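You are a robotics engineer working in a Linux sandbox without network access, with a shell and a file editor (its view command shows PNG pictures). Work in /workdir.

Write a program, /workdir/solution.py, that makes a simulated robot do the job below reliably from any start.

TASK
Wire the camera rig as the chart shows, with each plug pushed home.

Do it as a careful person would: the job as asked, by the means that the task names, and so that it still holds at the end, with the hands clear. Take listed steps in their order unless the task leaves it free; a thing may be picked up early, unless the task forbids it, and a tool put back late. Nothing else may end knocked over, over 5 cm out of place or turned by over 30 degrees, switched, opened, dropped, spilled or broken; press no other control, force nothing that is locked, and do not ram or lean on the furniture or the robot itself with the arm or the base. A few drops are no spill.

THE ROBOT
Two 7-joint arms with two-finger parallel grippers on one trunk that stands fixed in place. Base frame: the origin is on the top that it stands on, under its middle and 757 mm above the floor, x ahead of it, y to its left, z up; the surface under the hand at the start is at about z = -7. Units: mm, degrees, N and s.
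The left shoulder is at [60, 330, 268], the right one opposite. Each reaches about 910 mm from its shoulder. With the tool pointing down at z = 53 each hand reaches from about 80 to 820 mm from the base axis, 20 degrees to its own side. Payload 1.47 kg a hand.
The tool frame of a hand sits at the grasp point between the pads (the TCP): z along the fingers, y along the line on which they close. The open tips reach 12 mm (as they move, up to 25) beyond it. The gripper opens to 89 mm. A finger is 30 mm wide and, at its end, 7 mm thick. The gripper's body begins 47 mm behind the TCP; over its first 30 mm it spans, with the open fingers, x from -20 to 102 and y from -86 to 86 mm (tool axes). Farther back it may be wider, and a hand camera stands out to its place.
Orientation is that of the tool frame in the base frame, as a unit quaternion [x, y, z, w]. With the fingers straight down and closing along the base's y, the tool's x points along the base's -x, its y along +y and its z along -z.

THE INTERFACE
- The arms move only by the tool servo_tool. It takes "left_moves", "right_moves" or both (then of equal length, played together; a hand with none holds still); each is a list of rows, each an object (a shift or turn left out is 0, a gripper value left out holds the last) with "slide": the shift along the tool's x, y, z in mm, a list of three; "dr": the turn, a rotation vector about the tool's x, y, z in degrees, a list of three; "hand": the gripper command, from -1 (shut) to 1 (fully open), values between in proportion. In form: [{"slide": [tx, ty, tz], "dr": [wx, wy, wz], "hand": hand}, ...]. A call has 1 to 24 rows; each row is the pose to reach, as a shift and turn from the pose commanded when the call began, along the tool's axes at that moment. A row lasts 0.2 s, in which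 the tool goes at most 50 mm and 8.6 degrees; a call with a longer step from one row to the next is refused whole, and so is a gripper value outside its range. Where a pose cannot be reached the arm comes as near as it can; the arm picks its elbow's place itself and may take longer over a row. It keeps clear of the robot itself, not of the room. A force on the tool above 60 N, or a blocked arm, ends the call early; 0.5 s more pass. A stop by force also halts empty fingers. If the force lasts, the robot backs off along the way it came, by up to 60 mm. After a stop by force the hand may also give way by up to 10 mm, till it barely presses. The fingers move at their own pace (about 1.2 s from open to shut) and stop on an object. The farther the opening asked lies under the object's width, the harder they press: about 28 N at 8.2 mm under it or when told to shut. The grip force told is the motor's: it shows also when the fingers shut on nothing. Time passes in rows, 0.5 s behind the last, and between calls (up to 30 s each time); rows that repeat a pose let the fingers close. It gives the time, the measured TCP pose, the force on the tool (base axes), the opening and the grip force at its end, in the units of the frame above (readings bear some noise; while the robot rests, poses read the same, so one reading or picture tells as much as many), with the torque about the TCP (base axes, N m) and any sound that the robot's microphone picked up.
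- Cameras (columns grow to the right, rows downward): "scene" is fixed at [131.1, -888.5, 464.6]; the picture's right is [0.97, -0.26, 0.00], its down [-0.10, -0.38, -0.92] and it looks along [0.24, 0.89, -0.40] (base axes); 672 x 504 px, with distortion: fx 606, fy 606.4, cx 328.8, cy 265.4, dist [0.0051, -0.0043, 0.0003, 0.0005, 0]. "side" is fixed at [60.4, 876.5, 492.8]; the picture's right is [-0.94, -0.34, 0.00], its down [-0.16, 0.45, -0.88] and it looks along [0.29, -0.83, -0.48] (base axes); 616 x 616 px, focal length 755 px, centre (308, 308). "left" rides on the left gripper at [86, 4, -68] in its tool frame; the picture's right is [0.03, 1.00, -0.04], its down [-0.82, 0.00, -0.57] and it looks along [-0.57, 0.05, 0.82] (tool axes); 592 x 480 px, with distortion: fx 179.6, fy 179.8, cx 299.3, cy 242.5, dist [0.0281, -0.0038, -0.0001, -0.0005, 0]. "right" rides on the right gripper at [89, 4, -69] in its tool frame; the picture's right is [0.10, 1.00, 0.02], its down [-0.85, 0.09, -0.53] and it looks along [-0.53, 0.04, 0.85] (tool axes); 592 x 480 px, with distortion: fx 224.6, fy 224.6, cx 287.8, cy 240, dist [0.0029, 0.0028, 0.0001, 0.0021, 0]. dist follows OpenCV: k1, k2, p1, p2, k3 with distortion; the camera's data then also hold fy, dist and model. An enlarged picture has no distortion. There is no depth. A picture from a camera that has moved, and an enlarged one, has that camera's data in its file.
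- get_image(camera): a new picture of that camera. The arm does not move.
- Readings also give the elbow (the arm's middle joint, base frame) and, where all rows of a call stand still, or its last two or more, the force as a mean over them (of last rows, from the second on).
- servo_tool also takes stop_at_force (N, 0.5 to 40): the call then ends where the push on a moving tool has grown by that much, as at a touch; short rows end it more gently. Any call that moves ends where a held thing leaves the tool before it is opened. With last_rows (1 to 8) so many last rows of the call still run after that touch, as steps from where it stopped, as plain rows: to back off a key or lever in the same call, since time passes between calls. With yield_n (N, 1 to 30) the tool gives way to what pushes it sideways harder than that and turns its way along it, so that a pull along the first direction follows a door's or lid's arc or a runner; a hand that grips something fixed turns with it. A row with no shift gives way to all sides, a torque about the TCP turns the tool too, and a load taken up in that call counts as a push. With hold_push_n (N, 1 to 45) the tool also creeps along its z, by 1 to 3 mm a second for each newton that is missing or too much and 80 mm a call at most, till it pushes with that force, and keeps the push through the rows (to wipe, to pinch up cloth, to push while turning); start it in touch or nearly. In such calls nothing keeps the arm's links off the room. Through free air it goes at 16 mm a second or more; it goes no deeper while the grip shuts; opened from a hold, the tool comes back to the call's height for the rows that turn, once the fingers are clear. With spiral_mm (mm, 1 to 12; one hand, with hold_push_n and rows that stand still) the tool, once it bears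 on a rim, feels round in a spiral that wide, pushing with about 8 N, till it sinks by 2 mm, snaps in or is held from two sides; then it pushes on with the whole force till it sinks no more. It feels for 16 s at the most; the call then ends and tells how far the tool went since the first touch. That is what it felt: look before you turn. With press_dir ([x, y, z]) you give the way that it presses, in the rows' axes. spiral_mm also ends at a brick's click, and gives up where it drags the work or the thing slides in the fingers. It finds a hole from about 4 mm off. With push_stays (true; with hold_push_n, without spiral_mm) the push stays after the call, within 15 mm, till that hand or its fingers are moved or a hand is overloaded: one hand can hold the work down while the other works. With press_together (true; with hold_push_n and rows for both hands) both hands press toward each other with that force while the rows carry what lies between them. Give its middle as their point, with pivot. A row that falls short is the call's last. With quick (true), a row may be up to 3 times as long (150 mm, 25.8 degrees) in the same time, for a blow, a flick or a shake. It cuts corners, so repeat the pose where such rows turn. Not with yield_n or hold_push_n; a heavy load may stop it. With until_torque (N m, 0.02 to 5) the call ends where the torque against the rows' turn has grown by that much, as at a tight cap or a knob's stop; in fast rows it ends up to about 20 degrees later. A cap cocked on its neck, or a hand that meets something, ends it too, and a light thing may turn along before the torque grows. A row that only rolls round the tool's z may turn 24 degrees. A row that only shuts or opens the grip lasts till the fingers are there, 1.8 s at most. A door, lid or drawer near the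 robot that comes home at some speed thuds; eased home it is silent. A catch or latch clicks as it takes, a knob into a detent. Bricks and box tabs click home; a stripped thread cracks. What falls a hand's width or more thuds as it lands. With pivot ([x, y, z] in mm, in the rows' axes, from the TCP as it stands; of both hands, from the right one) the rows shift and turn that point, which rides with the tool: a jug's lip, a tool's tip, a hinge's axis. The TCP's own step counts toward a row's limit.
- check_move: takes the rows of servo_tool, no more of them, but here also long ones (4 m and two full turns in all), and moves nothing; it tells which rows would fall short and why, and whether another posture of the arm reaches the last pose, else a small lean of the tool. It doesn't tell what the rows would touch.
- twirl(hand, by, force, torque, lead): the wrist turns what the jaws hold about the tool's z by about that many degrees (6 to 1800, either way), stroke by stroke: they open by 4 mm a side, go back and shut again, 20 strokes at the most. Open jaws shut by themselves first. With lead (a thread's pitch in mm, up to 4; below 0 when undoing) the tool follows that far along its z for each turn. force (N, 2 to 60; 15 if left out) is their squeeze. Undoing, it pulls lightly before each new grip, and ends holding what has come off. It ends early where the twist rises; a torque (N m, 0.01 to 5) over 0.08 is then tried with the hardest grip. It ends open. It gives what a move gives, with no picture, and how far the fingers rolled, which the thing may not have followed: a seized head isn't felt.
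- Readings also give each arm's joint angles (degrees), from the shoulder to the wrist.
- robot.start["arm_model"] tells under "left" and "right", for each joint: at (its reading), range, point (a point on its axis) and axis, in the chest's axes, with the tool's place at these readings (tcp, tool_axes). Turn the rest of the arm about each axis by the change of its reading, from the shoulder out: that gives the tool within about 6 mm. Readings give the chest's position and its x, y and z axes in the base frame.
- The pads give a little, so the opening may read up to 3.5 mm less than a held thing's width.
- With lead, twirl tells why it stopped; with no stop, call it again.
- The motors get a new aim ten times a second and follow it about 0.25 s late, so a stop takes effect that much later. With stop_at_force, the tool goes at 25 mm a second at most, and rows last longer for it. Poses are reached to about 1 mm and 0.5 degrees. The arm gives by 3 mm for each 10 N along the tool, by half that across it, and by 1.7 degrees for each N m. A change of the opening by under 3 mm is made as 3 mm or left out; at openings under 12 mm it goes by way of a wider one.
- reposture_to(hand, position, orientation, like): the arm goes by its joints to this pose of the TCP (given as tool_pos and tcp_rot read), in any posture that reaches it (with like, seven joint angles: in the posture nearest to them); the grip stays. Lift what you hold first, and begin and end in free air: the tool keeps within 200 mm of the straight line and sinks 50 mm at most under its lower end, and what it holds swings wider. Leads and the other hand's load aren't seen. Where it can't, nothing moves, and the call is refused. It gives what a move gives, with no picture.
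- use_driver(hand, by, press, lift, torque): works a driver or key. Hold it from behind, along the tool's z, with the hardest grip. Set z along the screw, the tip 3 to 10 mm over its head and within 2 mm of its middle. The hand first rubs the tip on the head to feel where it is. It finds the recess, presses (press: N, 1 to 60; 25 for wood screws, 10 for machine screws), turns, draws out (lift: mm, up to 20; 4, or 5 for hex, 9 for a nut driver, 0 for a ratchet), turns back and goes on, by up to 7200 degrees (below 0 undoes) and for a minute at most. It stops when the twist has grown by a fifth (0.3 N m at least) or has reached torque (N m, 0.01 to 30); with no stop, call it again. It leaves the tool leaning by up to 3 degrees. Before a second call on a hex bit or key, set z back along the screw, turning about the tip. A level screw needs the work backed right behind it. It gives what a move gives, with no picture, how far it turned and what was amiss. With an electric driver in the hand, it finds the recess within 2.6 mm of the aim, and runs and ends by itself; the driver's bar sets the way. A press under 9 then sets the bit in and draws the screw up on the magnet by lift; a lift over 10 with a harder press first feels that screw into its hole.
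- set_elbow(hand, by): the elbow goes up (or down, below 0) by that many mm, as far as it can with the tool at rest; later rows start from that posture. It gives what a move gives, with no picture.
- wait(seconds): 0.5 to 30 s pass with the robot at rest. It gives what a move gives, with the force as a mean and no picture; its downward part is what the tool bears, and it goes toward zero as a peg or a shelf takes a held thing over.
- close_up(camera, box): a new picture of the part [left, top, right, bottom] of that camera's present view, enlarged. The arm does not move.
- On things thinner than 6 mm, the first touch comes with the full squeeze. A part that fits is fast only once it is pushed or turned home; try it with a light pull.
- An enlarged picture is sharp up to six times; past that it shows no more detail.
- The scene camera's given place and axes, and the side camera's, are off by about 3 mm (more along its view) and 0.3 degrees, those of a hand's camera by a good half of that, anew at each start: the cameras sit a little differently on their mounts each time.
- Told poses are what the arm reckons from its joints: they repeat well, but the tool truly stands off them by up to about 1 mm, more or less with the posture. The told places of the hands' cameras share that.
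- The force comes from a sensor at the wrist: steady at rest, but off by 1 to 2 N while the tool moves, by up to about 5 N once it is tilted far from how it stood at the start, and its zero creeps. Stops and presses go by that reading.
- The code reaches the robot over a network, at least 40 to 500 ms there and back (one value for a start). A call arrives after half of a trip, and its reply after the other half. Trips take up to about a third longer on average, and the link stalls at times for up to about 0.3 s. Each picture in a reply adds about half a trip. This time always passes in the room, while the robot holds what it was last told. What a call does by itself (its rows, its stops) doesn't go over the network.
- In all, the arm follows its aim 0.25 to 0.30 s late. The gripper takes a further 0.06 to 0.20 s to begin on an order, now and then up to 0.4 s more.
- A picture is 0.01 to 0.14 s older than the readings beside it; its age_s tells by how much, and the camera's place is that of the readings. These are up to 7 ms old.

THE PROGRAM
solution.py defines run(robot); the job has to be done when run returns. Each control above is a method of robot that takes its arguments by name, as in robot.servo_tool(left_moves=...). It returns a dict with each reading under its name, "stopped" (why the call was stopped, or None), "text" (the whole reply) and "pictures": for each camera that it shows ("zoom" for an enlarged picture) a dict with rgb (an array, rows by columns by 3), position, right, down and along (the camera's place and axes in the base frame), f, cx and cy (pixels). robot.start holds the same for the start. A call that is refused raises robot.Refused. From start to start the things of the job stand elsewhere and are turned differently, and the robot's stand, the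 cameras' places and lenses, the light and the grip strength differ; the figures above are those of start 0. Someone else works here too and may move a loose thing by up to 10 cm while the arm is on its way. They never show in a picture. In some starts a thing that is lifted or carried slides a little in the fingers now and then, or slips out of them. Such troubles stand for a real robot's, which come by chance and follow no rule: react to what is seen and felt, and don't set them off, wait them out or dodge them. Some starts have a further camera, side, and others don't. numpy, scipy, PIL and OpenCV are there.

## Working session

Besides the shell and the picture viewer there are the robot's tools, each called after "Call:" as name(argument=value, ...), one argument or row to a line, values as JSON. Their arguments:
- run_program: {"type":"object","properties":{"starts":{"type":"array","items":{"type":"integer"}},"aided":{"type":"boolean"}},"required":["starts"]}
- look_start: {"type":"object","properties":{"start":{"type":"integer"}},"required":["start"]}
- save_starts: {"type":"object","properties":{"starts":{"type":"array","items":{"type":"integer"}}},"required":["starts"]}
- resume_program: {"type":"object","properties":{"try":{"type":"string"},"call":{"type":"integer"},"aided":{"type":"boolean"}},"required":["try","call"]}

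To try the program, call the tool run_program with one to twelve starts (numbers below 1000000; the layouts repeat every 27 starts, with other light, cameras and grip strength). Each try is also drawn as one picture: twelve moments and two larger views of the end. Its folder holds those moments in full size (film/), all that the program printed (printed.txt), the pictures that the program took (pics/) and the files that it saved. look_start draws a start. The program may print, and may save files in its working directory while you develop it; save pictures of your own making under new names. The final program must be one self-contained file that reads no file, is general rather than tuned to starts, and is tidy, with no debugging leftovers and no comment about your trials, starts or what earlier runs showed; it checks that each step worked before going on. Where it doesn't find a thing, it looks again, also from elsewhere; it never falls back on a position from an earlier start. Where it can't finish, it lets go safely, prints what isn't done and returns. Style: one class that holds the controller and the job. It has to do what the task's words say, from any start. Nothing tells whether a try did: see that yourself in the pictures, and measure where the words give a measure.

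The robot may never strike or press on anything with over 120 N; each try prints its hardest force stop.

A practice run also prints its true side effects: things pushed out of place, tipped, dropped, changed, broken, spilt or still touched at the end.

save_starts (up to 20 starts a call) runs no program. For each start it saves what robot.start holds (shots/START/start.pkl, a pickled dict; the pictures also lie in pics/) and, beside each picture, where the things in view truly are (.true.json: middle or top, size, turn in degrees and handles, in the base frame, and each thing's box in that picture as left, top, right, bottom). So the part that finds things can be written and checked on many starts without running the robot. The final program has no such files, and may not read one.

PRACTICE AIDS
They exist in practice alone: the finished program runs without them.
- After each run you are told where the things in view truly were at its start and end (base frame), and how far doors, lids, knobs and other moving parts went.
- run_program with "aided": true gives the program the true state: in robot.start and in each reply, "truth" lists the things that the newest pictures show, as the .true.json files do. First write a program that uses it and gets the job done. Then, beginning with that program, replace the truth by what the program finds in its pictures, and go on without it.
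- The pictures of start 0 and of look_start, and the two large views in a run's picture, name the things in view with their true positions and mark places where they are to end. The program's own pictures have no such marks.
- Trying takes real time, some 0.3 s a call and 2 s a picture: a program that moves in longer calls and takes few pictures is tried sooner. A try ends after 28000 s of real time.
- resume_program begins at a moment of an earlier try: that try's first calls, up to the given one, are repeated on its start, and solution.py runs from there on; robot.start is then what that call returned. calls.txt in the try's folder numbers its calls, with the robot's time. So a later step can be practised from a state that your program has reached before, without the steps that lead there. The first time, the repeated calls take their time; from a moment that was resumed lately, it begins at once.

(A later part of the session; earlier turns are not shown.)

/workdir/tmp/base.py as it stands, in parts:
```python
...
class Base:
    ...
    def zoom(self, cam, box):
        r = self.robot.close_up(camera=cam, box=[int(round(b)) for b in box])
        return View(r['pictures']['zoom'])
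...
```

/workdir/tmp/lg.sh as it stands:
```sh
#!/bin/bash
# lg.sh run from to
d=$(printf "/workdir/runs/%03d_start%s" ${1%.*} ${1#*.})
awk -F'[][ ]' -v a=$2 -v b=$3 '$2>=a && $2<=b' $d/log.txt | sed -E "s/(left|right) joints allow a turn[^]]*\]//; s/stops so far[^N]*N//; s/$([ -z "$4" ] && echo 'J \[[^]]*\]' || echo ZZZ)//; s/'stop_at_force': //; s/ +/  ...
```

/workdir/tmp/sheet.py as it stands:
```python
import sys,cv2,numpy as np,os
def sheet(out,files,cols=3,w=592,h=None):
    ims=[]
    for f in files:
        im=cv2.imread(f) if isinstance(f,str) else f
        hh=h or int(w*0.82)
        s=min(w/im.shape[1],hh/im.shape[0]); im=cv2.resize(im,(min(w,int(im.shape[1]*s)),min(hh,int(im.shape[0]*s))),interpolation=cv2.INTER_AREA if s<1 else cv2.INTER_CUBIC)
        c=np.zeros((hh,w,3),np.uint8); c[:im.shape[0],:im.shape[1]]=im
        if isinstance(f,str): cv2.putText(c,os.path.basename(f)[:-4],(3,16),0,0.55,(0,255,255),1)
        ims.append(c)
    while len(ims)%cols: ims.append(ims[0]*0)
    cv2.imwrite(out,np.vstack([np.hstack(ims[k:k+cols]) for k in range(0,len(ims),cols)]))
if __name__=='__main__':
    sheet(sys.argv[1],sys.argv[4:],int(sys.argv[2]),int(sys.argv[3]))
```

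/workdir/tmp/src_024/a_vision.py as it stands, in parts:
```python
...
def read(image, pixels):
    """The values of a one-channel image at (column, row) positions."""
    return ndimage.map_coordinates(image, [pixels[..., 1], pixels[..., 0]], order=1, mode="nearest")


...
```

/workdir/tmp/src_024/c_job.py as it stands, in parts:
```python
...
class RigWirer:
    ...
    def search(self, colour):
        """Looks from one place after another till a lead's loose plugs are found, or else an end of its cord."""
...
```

```bash
cd /workdir && tmp/lg.sh 24.68 664 860 | grep -v free_place | sed -E 's/( -?[0-9.]+\/[0-9]+){10,}//' | grep -E '<|>|fit|spiral|heard' | cut -c1-200 | head -60; python tmp/show.py a 3 440 330 24.68:619f,619g,626f,631f,633r,640r
```

```text
[666 1621] < push False
[668 1624] fit look_in_hand [-3.1 -0. 0.8 -0.1 -5.3 2.7] 0.90 true None
[668 1624] < look_in_hand {tip=[ 30.3 -0.1 -28.5] pitch=-5.31}
[671 1648] . r 3 {'hold_push_n': 6.0 'spiral_mm': 4} [440.7 -219.4 52.7] F [-6.6 1.7 2.5] w 18.4 23.8 went: [-2.7 -8.1 1.1]
[671 1648] < push False
[672 1652] < insert False
[672 1652] > lay_down [right [ 336.8 -158.7 15.8 -6.6 0. 0. ] [356.4 -62.9 25. 15.3 1. 22. ]]
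[673 1658] < carry True
[679 1673] < search [{colour=white pose=[ 309. -243.8 -3.9 -22. 0. 0. ] score=1.20} {colour=white pose=[ 341.7 -167.8 -3.9 -33.7 0. 0. ] score=1.17}]
[679 1673] > plug_in [{colour=white pose=[ 341.7 -167.8 -3.9 -33.7 0. 0. ] score=1.17} {name=USB 2 colour=white place=[ 472.2 -215.8 22.9] filled=False}]
[683 1679] fit close_look [-3.7 -0.4 3.5 -0.4 -0.1 44.3] 0.70 true None
[683 1679] < close_look {colour=white pose=[ 340.3 -167.5 -0.4 -34.1 -0.1 44.3]}
[691 1701] < grip False
[691 1701] < fetch None
[694 1702] < search [{colour=white pose=[ 308.9 -244. -3.9 -22.2 0. 0. ] score=1.19} {colour=white pose=[ 347. -163.9 -3.9 -26.1 0. 0. ] score=1.04}]
[694 1702] > plug_in [{colour=white pose=[ 308.9 -244. -3.9 -22.2 0. 0. ] score=1.19} {name=CAMERA B colour=white place=[ 437.7 -445.2 22.9] filled=False}]
[698 1709] fit close_look [-1.9 -0.7 -0.3 -0. -2. -1.6] 0.92 true None
[698 1709] < close_look {colour=white pose=[ 308.1 -243.3 -3.9 -20.7 0. 0. ]}
[703 1718] < grip True
[703 1718] < fetch {hand=right grip=[ 299.7 -240.1 15.8 -20.7 0. 0. ] part=body direct=True roll=0.00 back_out=27.00 behind=0 drag=False cost=0.28 slide=0.00 middle=[ 9.2 0. -20.7]}
[705 1732] < carry True
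[706 1732] fit look_in_hand [-1.3 -0.5 1.3 -0.1 -3.5 -0.1] 0.82 true None
[706 1732] < look_in_hand {tip=[ 33.2 -0.5 -21. ] pitch=-3.50}
[709 1748] . r 3 {'hold_push_n': 6.0 'spiral_mm': 4} [411.6 -440.4 43.8] F [-1.6 0.9 -0.3] w 18.4 23.7 went: [5.1 -0.9 0.3] heard: snap stopped in row 3 it sank and bears again or is held from two sid
[709 1748] < push True
[709 1748] < insert True
[714 1760] < search [{colour=white pose=[ 365.9 -198.9 -3.9 68.2 0. 0. ] score=1.22}]
[714 1760] > plug_in [{colour=white pose=[ 365.9 -198.9 -3.9 68.2 0. 0. ] score=1.22} {name=USB 2 colour=white place=[ 472.2 -215.8 22.9] filled=False}]
[722 1781] fit close_look [-4.7 -0.6 4.2 1.8 1.4 37.4] 0.75 true None
[722 1781] < close_look {colour=white pose=[ 365.9 -196.4 0.3 71.3 1.4 37.4]}
[728 1792] < grip True
[728 1792] < fetch {hand=left grip=[ 370.6 -208.1 20.4 71.3 1.4 22. ] part=body direct=True roll=0.00 back_out=0 behind=0 drag=False cost=1.88 slide=-5.00 middle=[ 8.4 -0. -22.4]}
[729 1798] < carry True
[730 1798] fit look_in_hand [-1.5 -0.1 0.9 0.4 -5.9 0.5] 0.84 true None
[730 1798] < look_in_hand {tip=[ 32. 0. -24.1] pitch=-5.90}
[733 1821] . l 3 {'hold_push_n': 6.0 'spiral_mm': 4} [443.7 -210.5 48.1] F [-4.1 0.0 -1.7] w 18.4 24.0 went: [4.7 0.6 0.8]
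[736 1825] . l 1 [447.3 -211.1 46.9] F [-11.0 2.6 -2.6] w 18.4 24.2 heard: snap
[737 1826] < push True
[737 1826] < insert True
[739 1836] > wire [black]
[739 1836] > wire [red]
[739 1836] > wire [blue]
[739 1836] > wire [yellow]
[742 1844] fit gap [-0.6 0.1 -0. -0.6 0.6 0.2] 0.76 true None
[742 1844] < gap 0.65
[744 1846] fit gap [-2.1 1.5 0.1 -3.1 0.3 0.1] 0.62 true None
[744 1846] < gap 2.06
[746 1849] fit gap [-0.2 0.7 -0.1 -0.7 0.5 0. ] 0.50 true None
[746 1849] < gap 0.16
[748 1851] fit gap [-0.4 -0.4 0. 0.6 0.3 -0.1] 0.72 true None
[748 1851] < gap 0.35
[753 1860] fit gap [-0.2 0. 0.2 0.3 0.2 0.3] 0.75 true None
[753 1860] < gap 0.24
[755 1862] fit gap [-0.5 -0.5 0. 1.4 0.3 -0.3] 0.69 true None
[755 1862] < gap 0.50
[757 1865] fit gap [-0.1 0. -0.1 -1.4 0.2 -0.4] 0.73 true None
[757 1865] < gap 0.07
[759 1867] fit gap [ 0.9 -0.3 -0.1 -0.5 0.4 -0. ] 0.71 true None
[759 1867] < gap -0.89
[761 1869] fit gap [ 0.7 -0.5 0. -0.2 0.3 0.1] 0.59 true NoneTraceback (most recent call last):
  File "/workdir/tmp/show.py", line 13, in <module>
    im=drawfit(full(run,e['views'][-(mode=='g')]),e['kind'],e['scale'],e['fit'])[::-1,::-1].copy()
               ~~~~^^^^^^^^^^^^^^^^^^^^^^^^^^^^^^
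  File "<string>", line 60, in full
KeyError: 617
```

View /workdir/tmp/a.png

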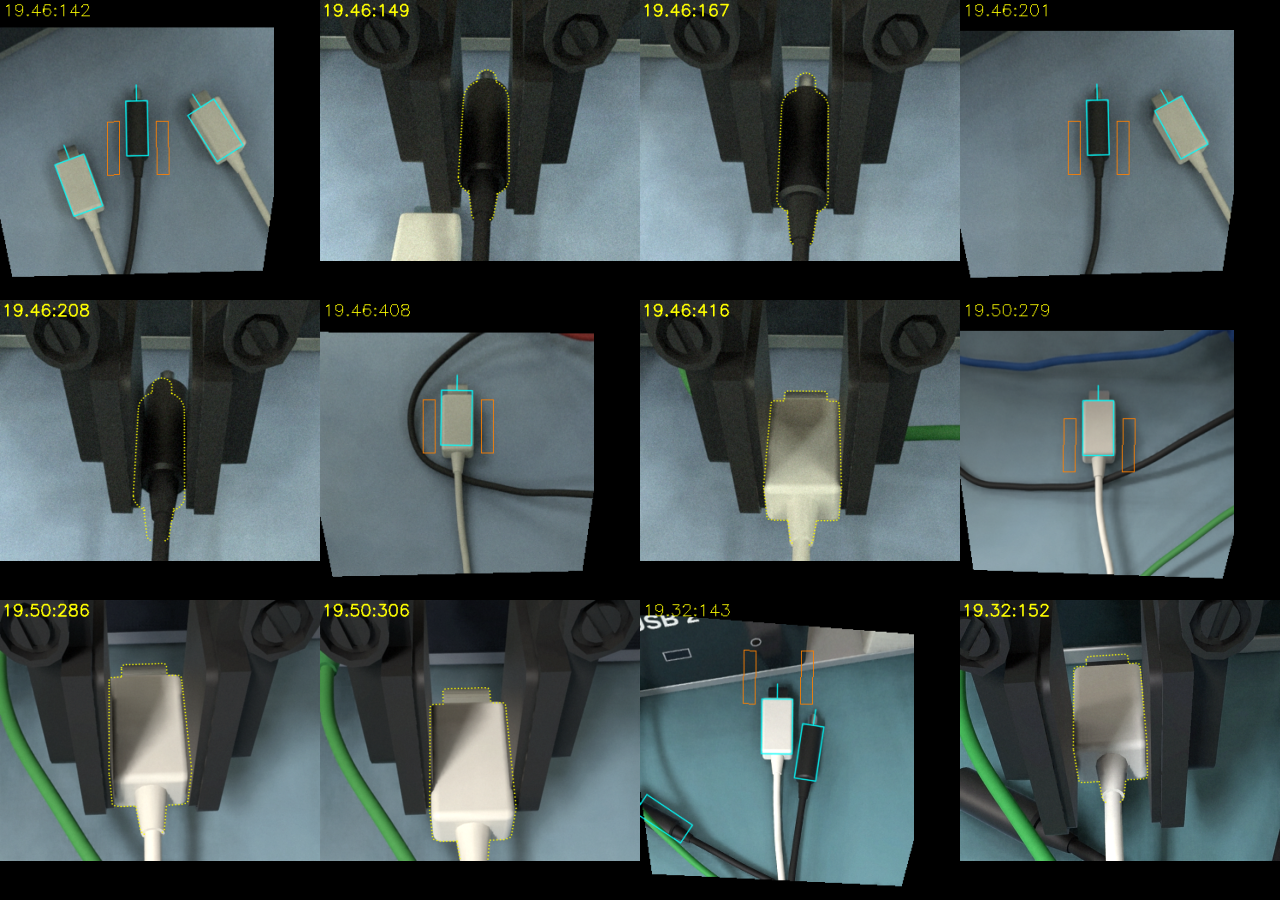

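```bash
cd /workdir && cat > tmp/t40.py <<'E'
import re,glob,numpy as np,collections
res=collections.defaultdict(list)
for d in sorted(glob.glob('runs/01[3-9]*')+glob.glob('runs/024*')):
    try: L=open(d+'/log.txt').read().splitlines()
    except: continue
    name=None;mx=0
    for l in L:
        m=re.search(r'> plug_in .*name=(.*?) colour=(\w+)',l)
        if m: name=m.groups(); mx=0
        if 'spiral_mm' in l: mx=0
        m=re.search(r' F \[(.*?)\]',l)
        if m and name:
            F=np.array(eval(m.group(1)))
            if 'snap' in l:
                res[name[1]].append((round(mx),d[5:],name[0])); mx=0
            else: mx=max(mx,np.hypot(*F[:2]))
for c,v in res.items():
    v.sort(reverse=True); print(c,len(v),np.percentile([a[0] for a in v],[10,50,90]),v[:6])
E
python tmp/t40.py
```

```text
black 94 [ 0. 15. 19.] [(22, '024_start56', 'DC IN'), (20, '019_start42', 'POWER'), (20, '017_start41', 'DC IN'), (20, '017_start40', 'POWER'), (20, '016_start19', 'POWER'), (19, '024_start56', 'POWER')]
green 94 [ 0.6 13.  19. ] [(35, '017_start40', 'LAN'), (28, '017_start34', 'LAN'), (25, '024_start69', 'LAN'), (24, '024_start69', 'NETWORK'), (24, '016_start16', 'LAN'), (23, '024_start56', 'LAN')]
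white 96 [ 0.  13.  18.5] [(41, '024_start55', 'CAMERA B'), (36, '016_start25', 'USB 2'), (26, '016_start19', 'USB 2'), (24, '019_start32', 'USB 2'), (22, '019_start32', 'CAMERA B'), (21, '019_start49', 'USB 2')]
red 94 [ 8. 16. 22.] [(35, '024_start69', 'STOP BUTTON'), (28, '019_start44', 'STOP'), (27, '017_start32', 'STOP'), (26, '019_start42', 'STOP'), (25, '017_start41', 'STOP'), (24, '024_start64', 'STOP')]
blue 94 [ 0.  14.  18.7] [(37, '017_start51', 'USB 1'), (29, '024_start64', 'USB 1'), (22, '019_start49', 'CAMERA A'), (21, '019_start46', 'USB 1'), (21, '019_start46', 'CAMERA A'), (19, '024_start55', 'USB 1')]
yellow 94 [ 5. 16. 19.] [(33, '016_start23', 'FORCE'), (21, '024_start64', 'LOAD CELL'), (20, '019_start49', 'LOAD CELL'), (20, '019_start44', 'FORCE'), (20, '019_start36', 'LOAD CELL'), (20, '016_start19', 'LOAD CELL')]
```

```bash
cd /workdir && ls runs/024_start59 runs/024_start59/film; ls runs/024_start59/pics | tail -20; tmp/lg.sh 24.59 400 900 | grep -E 'gap|plug_in|press_home|heard' | cut -c1-170 | tail -50
```

```text
runs/024_start59:
calls.txt
ev.pkl
film
film.png
log.txt
pics
printed.txt
solution.py

runs/024_start59/film:
00_0s.png
01_54s.png
02_88s.png
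03_164s.png
04_262s.png
05_373s.png
06_593s.png
07_780s.png
08_966s.png
09_1199s.png
10_1419s.png
11_1678s.png
753_zoom.json
753_zoom.png
755_zoom.json
755_zoom.png
757_zoom.json
757_zoom.png
760_zoom.json
760_zoom.png
762_zoom.json
762_zoom.png
765_zoom.json
765_zoom.png
767_zoom.json
767_zoom.png
769_zoom.json
769_zoom.png
771_zoom.json
771_zoom.png
773_zoom.json
773_zoom.png
[417 983] . l 1 [464.8 48.3 43.9] F [-13.2 1.1 0.5] w 12.0 26.1 heard: snap
[424 998] > plug_in [{colour=red pose=[392.1 260. -0.1 16.9 0. 0. ] score=1.33} {name=STOP BUTTON colour=red place=[467.8 418.7 25.9] filled=False}]
[446 1042] . l 1 [443.2 417.3 46.4] F [-12.3 -1.5 -0.9] w 12.0 25.7 heard: snap
[453 1057] > plug_in [{colour=red pose=[418.3 183.7 -0.1 -30.5 0. 0. ] score=1.32} {name=STOP colour=red place=[484.9 130.5 26.1] filled=False}]
[477 1111] > plug_in [{colour=red pose=[393.6 97.6 -0.1 -54.5 0. 0. ] score=1.34} {name=STOP colour=red place=[484.9 130.5 26.1] filled=False}]
[503 1156] . l 1 [461.6 129.7 46.5] F [-13.6 -1.5 -1.2] w 12.0 25.5 heard: snap
[511 1172] > plug_in [{colour=blue pose=[359.6 306.4 -0.1 54.6 0. 0. ] score=1.33} {name=USB 1 colour=blue place=[487.4 90. 26.2] filled=False}]
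[530 1227] > plug_in [{colour=blue pose=[273.8 399.3 -0.1 65.8 0. 0. ] score=1.24} {name=CAMERA A colour=blue place=[473.9 323.7 25.9] filled=False}]
[547 1272] . l 1 [448.4 322.4 46.5] F [-12.2 0.3 1.2] w 17.6 25.9 heard: snap
[553 1286] > plug_in [{colour=blue pose=[404.5 242.7 -0.1 34. 0. 0. ] score=1.34} {name=USB 1 colour=blue place=[487.4 90. 26.2] filled=False}]
[575 1342] > plug_in [{colour=blue pose=[406.1 182. -0.1 12.3 0. 0. ] score=1.34} {name=USB 1 colour=blue place=[487.4 90. 26.2] filled=False}]
[591 1378] > plug_in [{colour=blue pose=[222. 182.6 -0.1 -61.6 0. 0. ] score=1.32} {name=USB 1 colour=blue place=[487.4 90. 26.2] filled=False}]
[611 1446] . r 1 [464.4 89.0 46.0] F [-10.1 -2.1 2.1] w 17.6 26.0 heard: snap
[616 1458] > plug_in [{colour=yellow pose=[ 393.9 -367.6 -0.1 11.9 0. 0. ] score=1.28} {name=LOAD CELL colour=yellow place=[ 516.5 -360.3 26.5] filled=False}]
[633 1501] . r 1 [491.9 -360.9 45.4] F [-11.7 0.0 1.7] w 12.0 26.0 heard: snap
[640 1516] > plug_in [{colour=yellow pose=[ 350. -148.7 -0.1 39.1 0. 0. ] score=1.33} {name=FORCE colour=yellow place=[498.5 -72.4 26.5] filled=False}]
[655 1552] > plug_in [{colour=yellow pose=[ 376.5 -116.3 -0.1 55. 0. 0. ] score=1.33} {name=FORCE colour=yellow place=[498.5 -72.4 26.5] filled=False}]
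[674 1610] . l 1 [475.5 -73.4 45.1] F [-18.3 0.8 1.3] w 12.0 25.9 heard: snap
[684 1636] fit gap [-0.7 1. -0. -0.2 0.6 0.4] 0.72 true None
[684 1636] < gap 0.67
[689 1645] fit gap [-1.2 1.8 0.1 -4.5 0.2 0.5] 0.77 true None
[689 1645] < gap 1.17
[691 1647] fit gap [-0.5 0.3 -0.1 0.1 0.3 0.1] 0.50 true None
[691 1647] < gap 0.51
[693 1650] fit gap [ 0.5 -0. 0. 0.2 0.2 0. ] 0.73 true None
[693 1650] < gap -0.49
[695 1652] fit gap [-0.3 0.7 0.2 -1.7 0.2 0.5] 0.79 true None
[695 1652] < gap 0.32
[698 1661] fit gap [-1.2 -0.4 -0. 1.7 0.2 -0.5] 0.71 true None
[698 1661] < gap 1.24
[700 1663] fit gap [ 2.6 0.4 0. -0.2 0.2 0.1] 0.40 true None
[700 1663] < gap -2.58
[702 1666] fit gap [ 0.7 0.4 -0. 0.1 0.3 0.3] 0.76 true None
[702 1666] < gap -0.67
[704 1668] fit gap [-0. 0.5 0. -0. 0.3 -0. ] 0.59 true None
[704 1668] < gap 0.01
[706 1670] fit gap [-1.6 -1. -0.1 4.1 0. 0.6] 0.65 true None
[706 1670] < gap 1.63
[708 1673] fit gap [-0.7 -0.1 -0.2 0.4 0.1 -0.2] 0.81 true None
[708 1673] < gap 0.71
[710 1675] fit gap [-1.2 -0.3 -0. 0.5 0. 0. ] 0.44 true None
[710 1675] < gap 1.23
```

```bash
cd /workdir && ls runs/024_start59/pics | grep png | tail -14 | tr '\n' ' '; cat > tmp/ends.py <<'E'
import sys,glob,cv2,numpy as np
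exec(open('/workdir/tmp/dev.py').read())
ims=[]
for d in sys.argv[1:]:
    fs=sorted(glob.glob(d+'/pics/*zoom.png'),key=lambda f:int(f.split('/')[-1].split('_')[0]))[-12:]
    for f in fs[::-1]:
        im=cv2.imread(f); im=np.clip(im*min(2.5,100/im.mean()),0,255).astype(np.uint8)[::-1,::-1].copy()
        ims.append(im)
sheet('/workdir/tmp/a.png',ims,6,230,200)
E
python tmp/ends.py runs/024_start59
```

```text
721_zoom.png 729_zoom.png 746_zoom.png 751_zoom.png 753_zoom.png 755_zoom.png 757_zoom.png 760_zoom.png 762_zoom.png 765_zoom.png 767_zoom.png 769_zoom.png 771_zoom.png 773_zoom.png 
```

View /workdir/tmp/a.png

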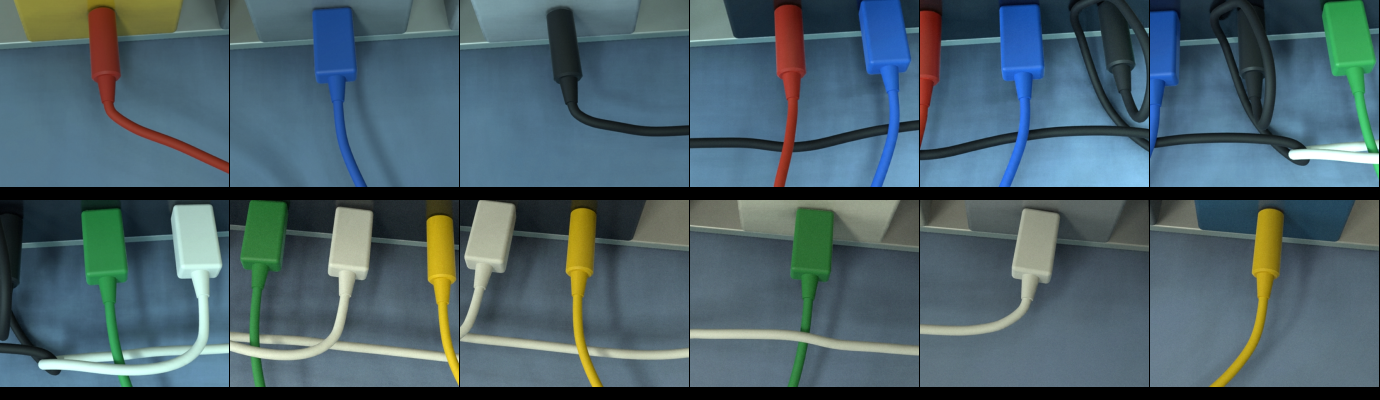

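```bash
cd /workdir && tmp/lg.sh 24.59 30 420 | grep -E '> wire|plug_in|< fetch|press_home|heard|< insert|< carry False' | cut -c1-190 | head -70; python tmp/show.py a 3 460 330 24.59:40p,75p,125p,160p,192p,230p
```

```text
[38 63] > wire [green]
[42 73] > plug_in [{colour=green pose=[ 397.2 -159.3 -0.1 27.4 0. 0. ] score=1.32} {name=LAN colour=green place=[493.7 8.9 26.7] filled=False}]
[51 90] < fetch {hand=right grip=[ 388.6 -163.1 19.7 27.4 0. 0. ] part=body direct=True roll=0.00 back_out=0 behind=0 drag=False cost=0.40 slide=0.00 middle=[ 9.1 0. -20.2]}
[83 164] < insert False
[93 192] > plug_in [{colour=green pose=[ 443.5 -235.7 -0.1 -33. 0. 0. ] score=1.32} {name=NETWORK colour=green place=[ 505.4 -170.2 26.6] filled=False}]
[102 207] < fetch {hand=right grip=[ 434.9 -230.5 19.7 -33.1 0. 0. ] part=body direct=True roll=0.00 back_out=0 behind=0 drag=False cost=0.43 slide=0.00 middle=[ 9.3 -0. -19.5]}
[111 236] . r 1 [479.7 -171.4 45.3] F [-7.2 0.1 -1.7] w 17.6 26.2 heard: snap
[112 237] < insert True
[117 249] > plug_in [{colour=green pose=[412.4 -92.3 -0.1 -8.2 0. 0. ] score=1.34} {name=LAN colour=green place=[493.7 8.9 26.7] filled=False}]
[126 264] < fetch {hand=right grip=[403.1 -91.1 19.7 -8.3 0. 0. ] part=body direct=True roll=0.00 back_out=0 behind=0 drag=False cost=0.43 slide=0.00 middle=[ 9.3 -0. -20.7]}
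[136 290] . r 1 [468.4 8.2 47.5] F [-14.0 -2.0 -0.6] w 17.6 25.9 heard: snap
[138 292] < insert True
[140 302] > wire [white]
[143 304] > plug_in [{colour=white pose=[418. 80.5 -0.1 2.4 0. 0. ] score=1.32} {name=USB 2 colour=white place=[496.1 -31.8 26.6] filled=False}]
[153 328] < fetch {hand=left grip=[407.2 78.2 19.7 -0.4 0. 0. ] part=body direct=True roll=0.00 back_out=0 behind=0 drag=False cost=0.43 slide=0.00 middle=[ 9.4 0. -20. ]}
[161 357] . l 1 [469.0 -33.0 47.0] F [-10.3 -0.7 0.5] w 17.6 26.2 heard: snap
[162 358] < insert True
[168 377] > plug_in [{colour=white pose=[414.4 -66.5 -0.1 0.8 0. 0. ] score=1.34} {name=CAMERA B colour=white place=[ 510.7 -265.4 26.8] filled=False}]
[177 394] < fetch {hand=right grip=[404.8 -67.7 19.7 -0.3 0. 0. ] part=body direct=True roll=0.00 back_out=0 behind=0 drag=False cost=0.44 slide=0.00 middle=[ 9.2 0. -19.6]}
[185 427] . r 1 [486.1 -265.8 44.4] F [-10.0 -1.8 1.8] w 17.6 25.9 heard: snap
[186 428] < insert True
[188 439] > wire [black]
[192 447] > plug_in [{colour=black pose=[413.4 51.2 -0.1 70.4 0. 0. ] score=1.16} {name=POWER colour=black place=[480.2 228.5 25.9] filled=False}]
[202 466] < fetch {hand=left grip=[409.9 45.8 19.7 69.5 0. 0. ] part=body direct=True roll=0.00 back_out=0 behind=0 drag=False cost=0.53 slide=-15.00 middle=[ 9.5 -0. -20. ]}
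[204 477] < insert False
[211 500] > plug_in [{colour=black pose=[412.8 126.9 -0.1 -1.1 0. 0. ] score=1.05} {name=DC IN colour=black place=[489.9 49.4 26.2] filled=False}]
[221 518] < fetch {hand=left grip=[401.9 127.7 19.7 -5. 0. 0. ] part=body direct=True roll=0.00 back_out=0 behind=0 drag=False cost=6.40 slide=-10.00 middle=[ 9.6 -0. -19.8]}
[239 568] < insert False
[246 587] > plug_in [{colour=black pose=[406.7 50.3 -0.1 -29.6 0. 0. ] score=1.17} {name=POWER colour=black place=[480.2 228.5 25.9] filled=False}]
[255 603] < fetch {hand=left grip=[396.6 56.6 19.7 -30.4 0. 0. ] part=body direct=True roll=0.00 back_out=0 behind=0 drag=False cost=6.47 slide=0.00 middle=[ 8.7 -0. -19.7]}
[264 633] . l 1 [455.0 227.5 44.8] F [-12.8 -3.1 2.1] w 12.0 26.0 heard: snap
[266 636] < insert True
[271 648] > plug_in [{colour=black pose=[283.9 115.5 -0.1 131.6 0. 0. ] score=1.20} {name=DC IN colour=black place=[489.9 49.4 26.2] filled=False}]
[280 666] < fetch {hand=left grip=[287.9 112.4 21.1 131.4 -5.6 0. ] part=body direct=True roll=0.00 back_out=27.50 behind=0 drag=False cost=0.47 slide=0.00 middle=[ 8.8 -0. -18. ]}
[322 742] < insert False
[333 774] > plug_in [{colour=black pose=[401.4 71.1 -0.1 49.2 0. 0. ] score=0.88} {name=DC IN colour=black place=[489.9 49.4 26.2] filled=False}]
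[354 837] < fetch None
[357 840] > plug_in [{colour=black pose=[430.6 84.8 -0.1 13.1 0. 0. ] score=0.96} {name=DC IN colour=black place=[489.9 49.4 26.2] filled=False}]
[369 868] < fetch None
[372 870] > plug_in [{colour=black pose=[443.1 86.4 -0.1 5.8 0. 0. ] score=0.96} {name=DC IN colour=black place=[489.9 49.4 26.2] filled=False}]
[382 889] < fetch {hand=left grip=[432.6 86.4 19.7 6.2 0. 0. ] part=body direct=True roll=0.00 back_out=27.50 behind=0 drag=False cost=12.45 slide=50.00 middle=[ 8.9 -0. -19.7]}
[385 896] < insert False
[396 926] > plug_in [{colour=black pose=[406.5 56. -0.1 14.4 0. 0. ] score=0.91} {name=DC IN colour=black place=[489.9 49.4 26.2] filled=False}]
[407 952] < fetch {hand=left grip=[394. 55.9 25.5 14.3 -8.4 0. ] part=body direct=True roll=0.00 back_out=27.50 behind=0 drag=False cost=48.45 slide=50.00 middle=[ 8.9 0. -18.4]}
[417 983] . l 1 [464.8 48.3 43.9] F [-13.2 1.1 0.5] w 12.0 26.1 heard: snap
[419 986] < insert True
```

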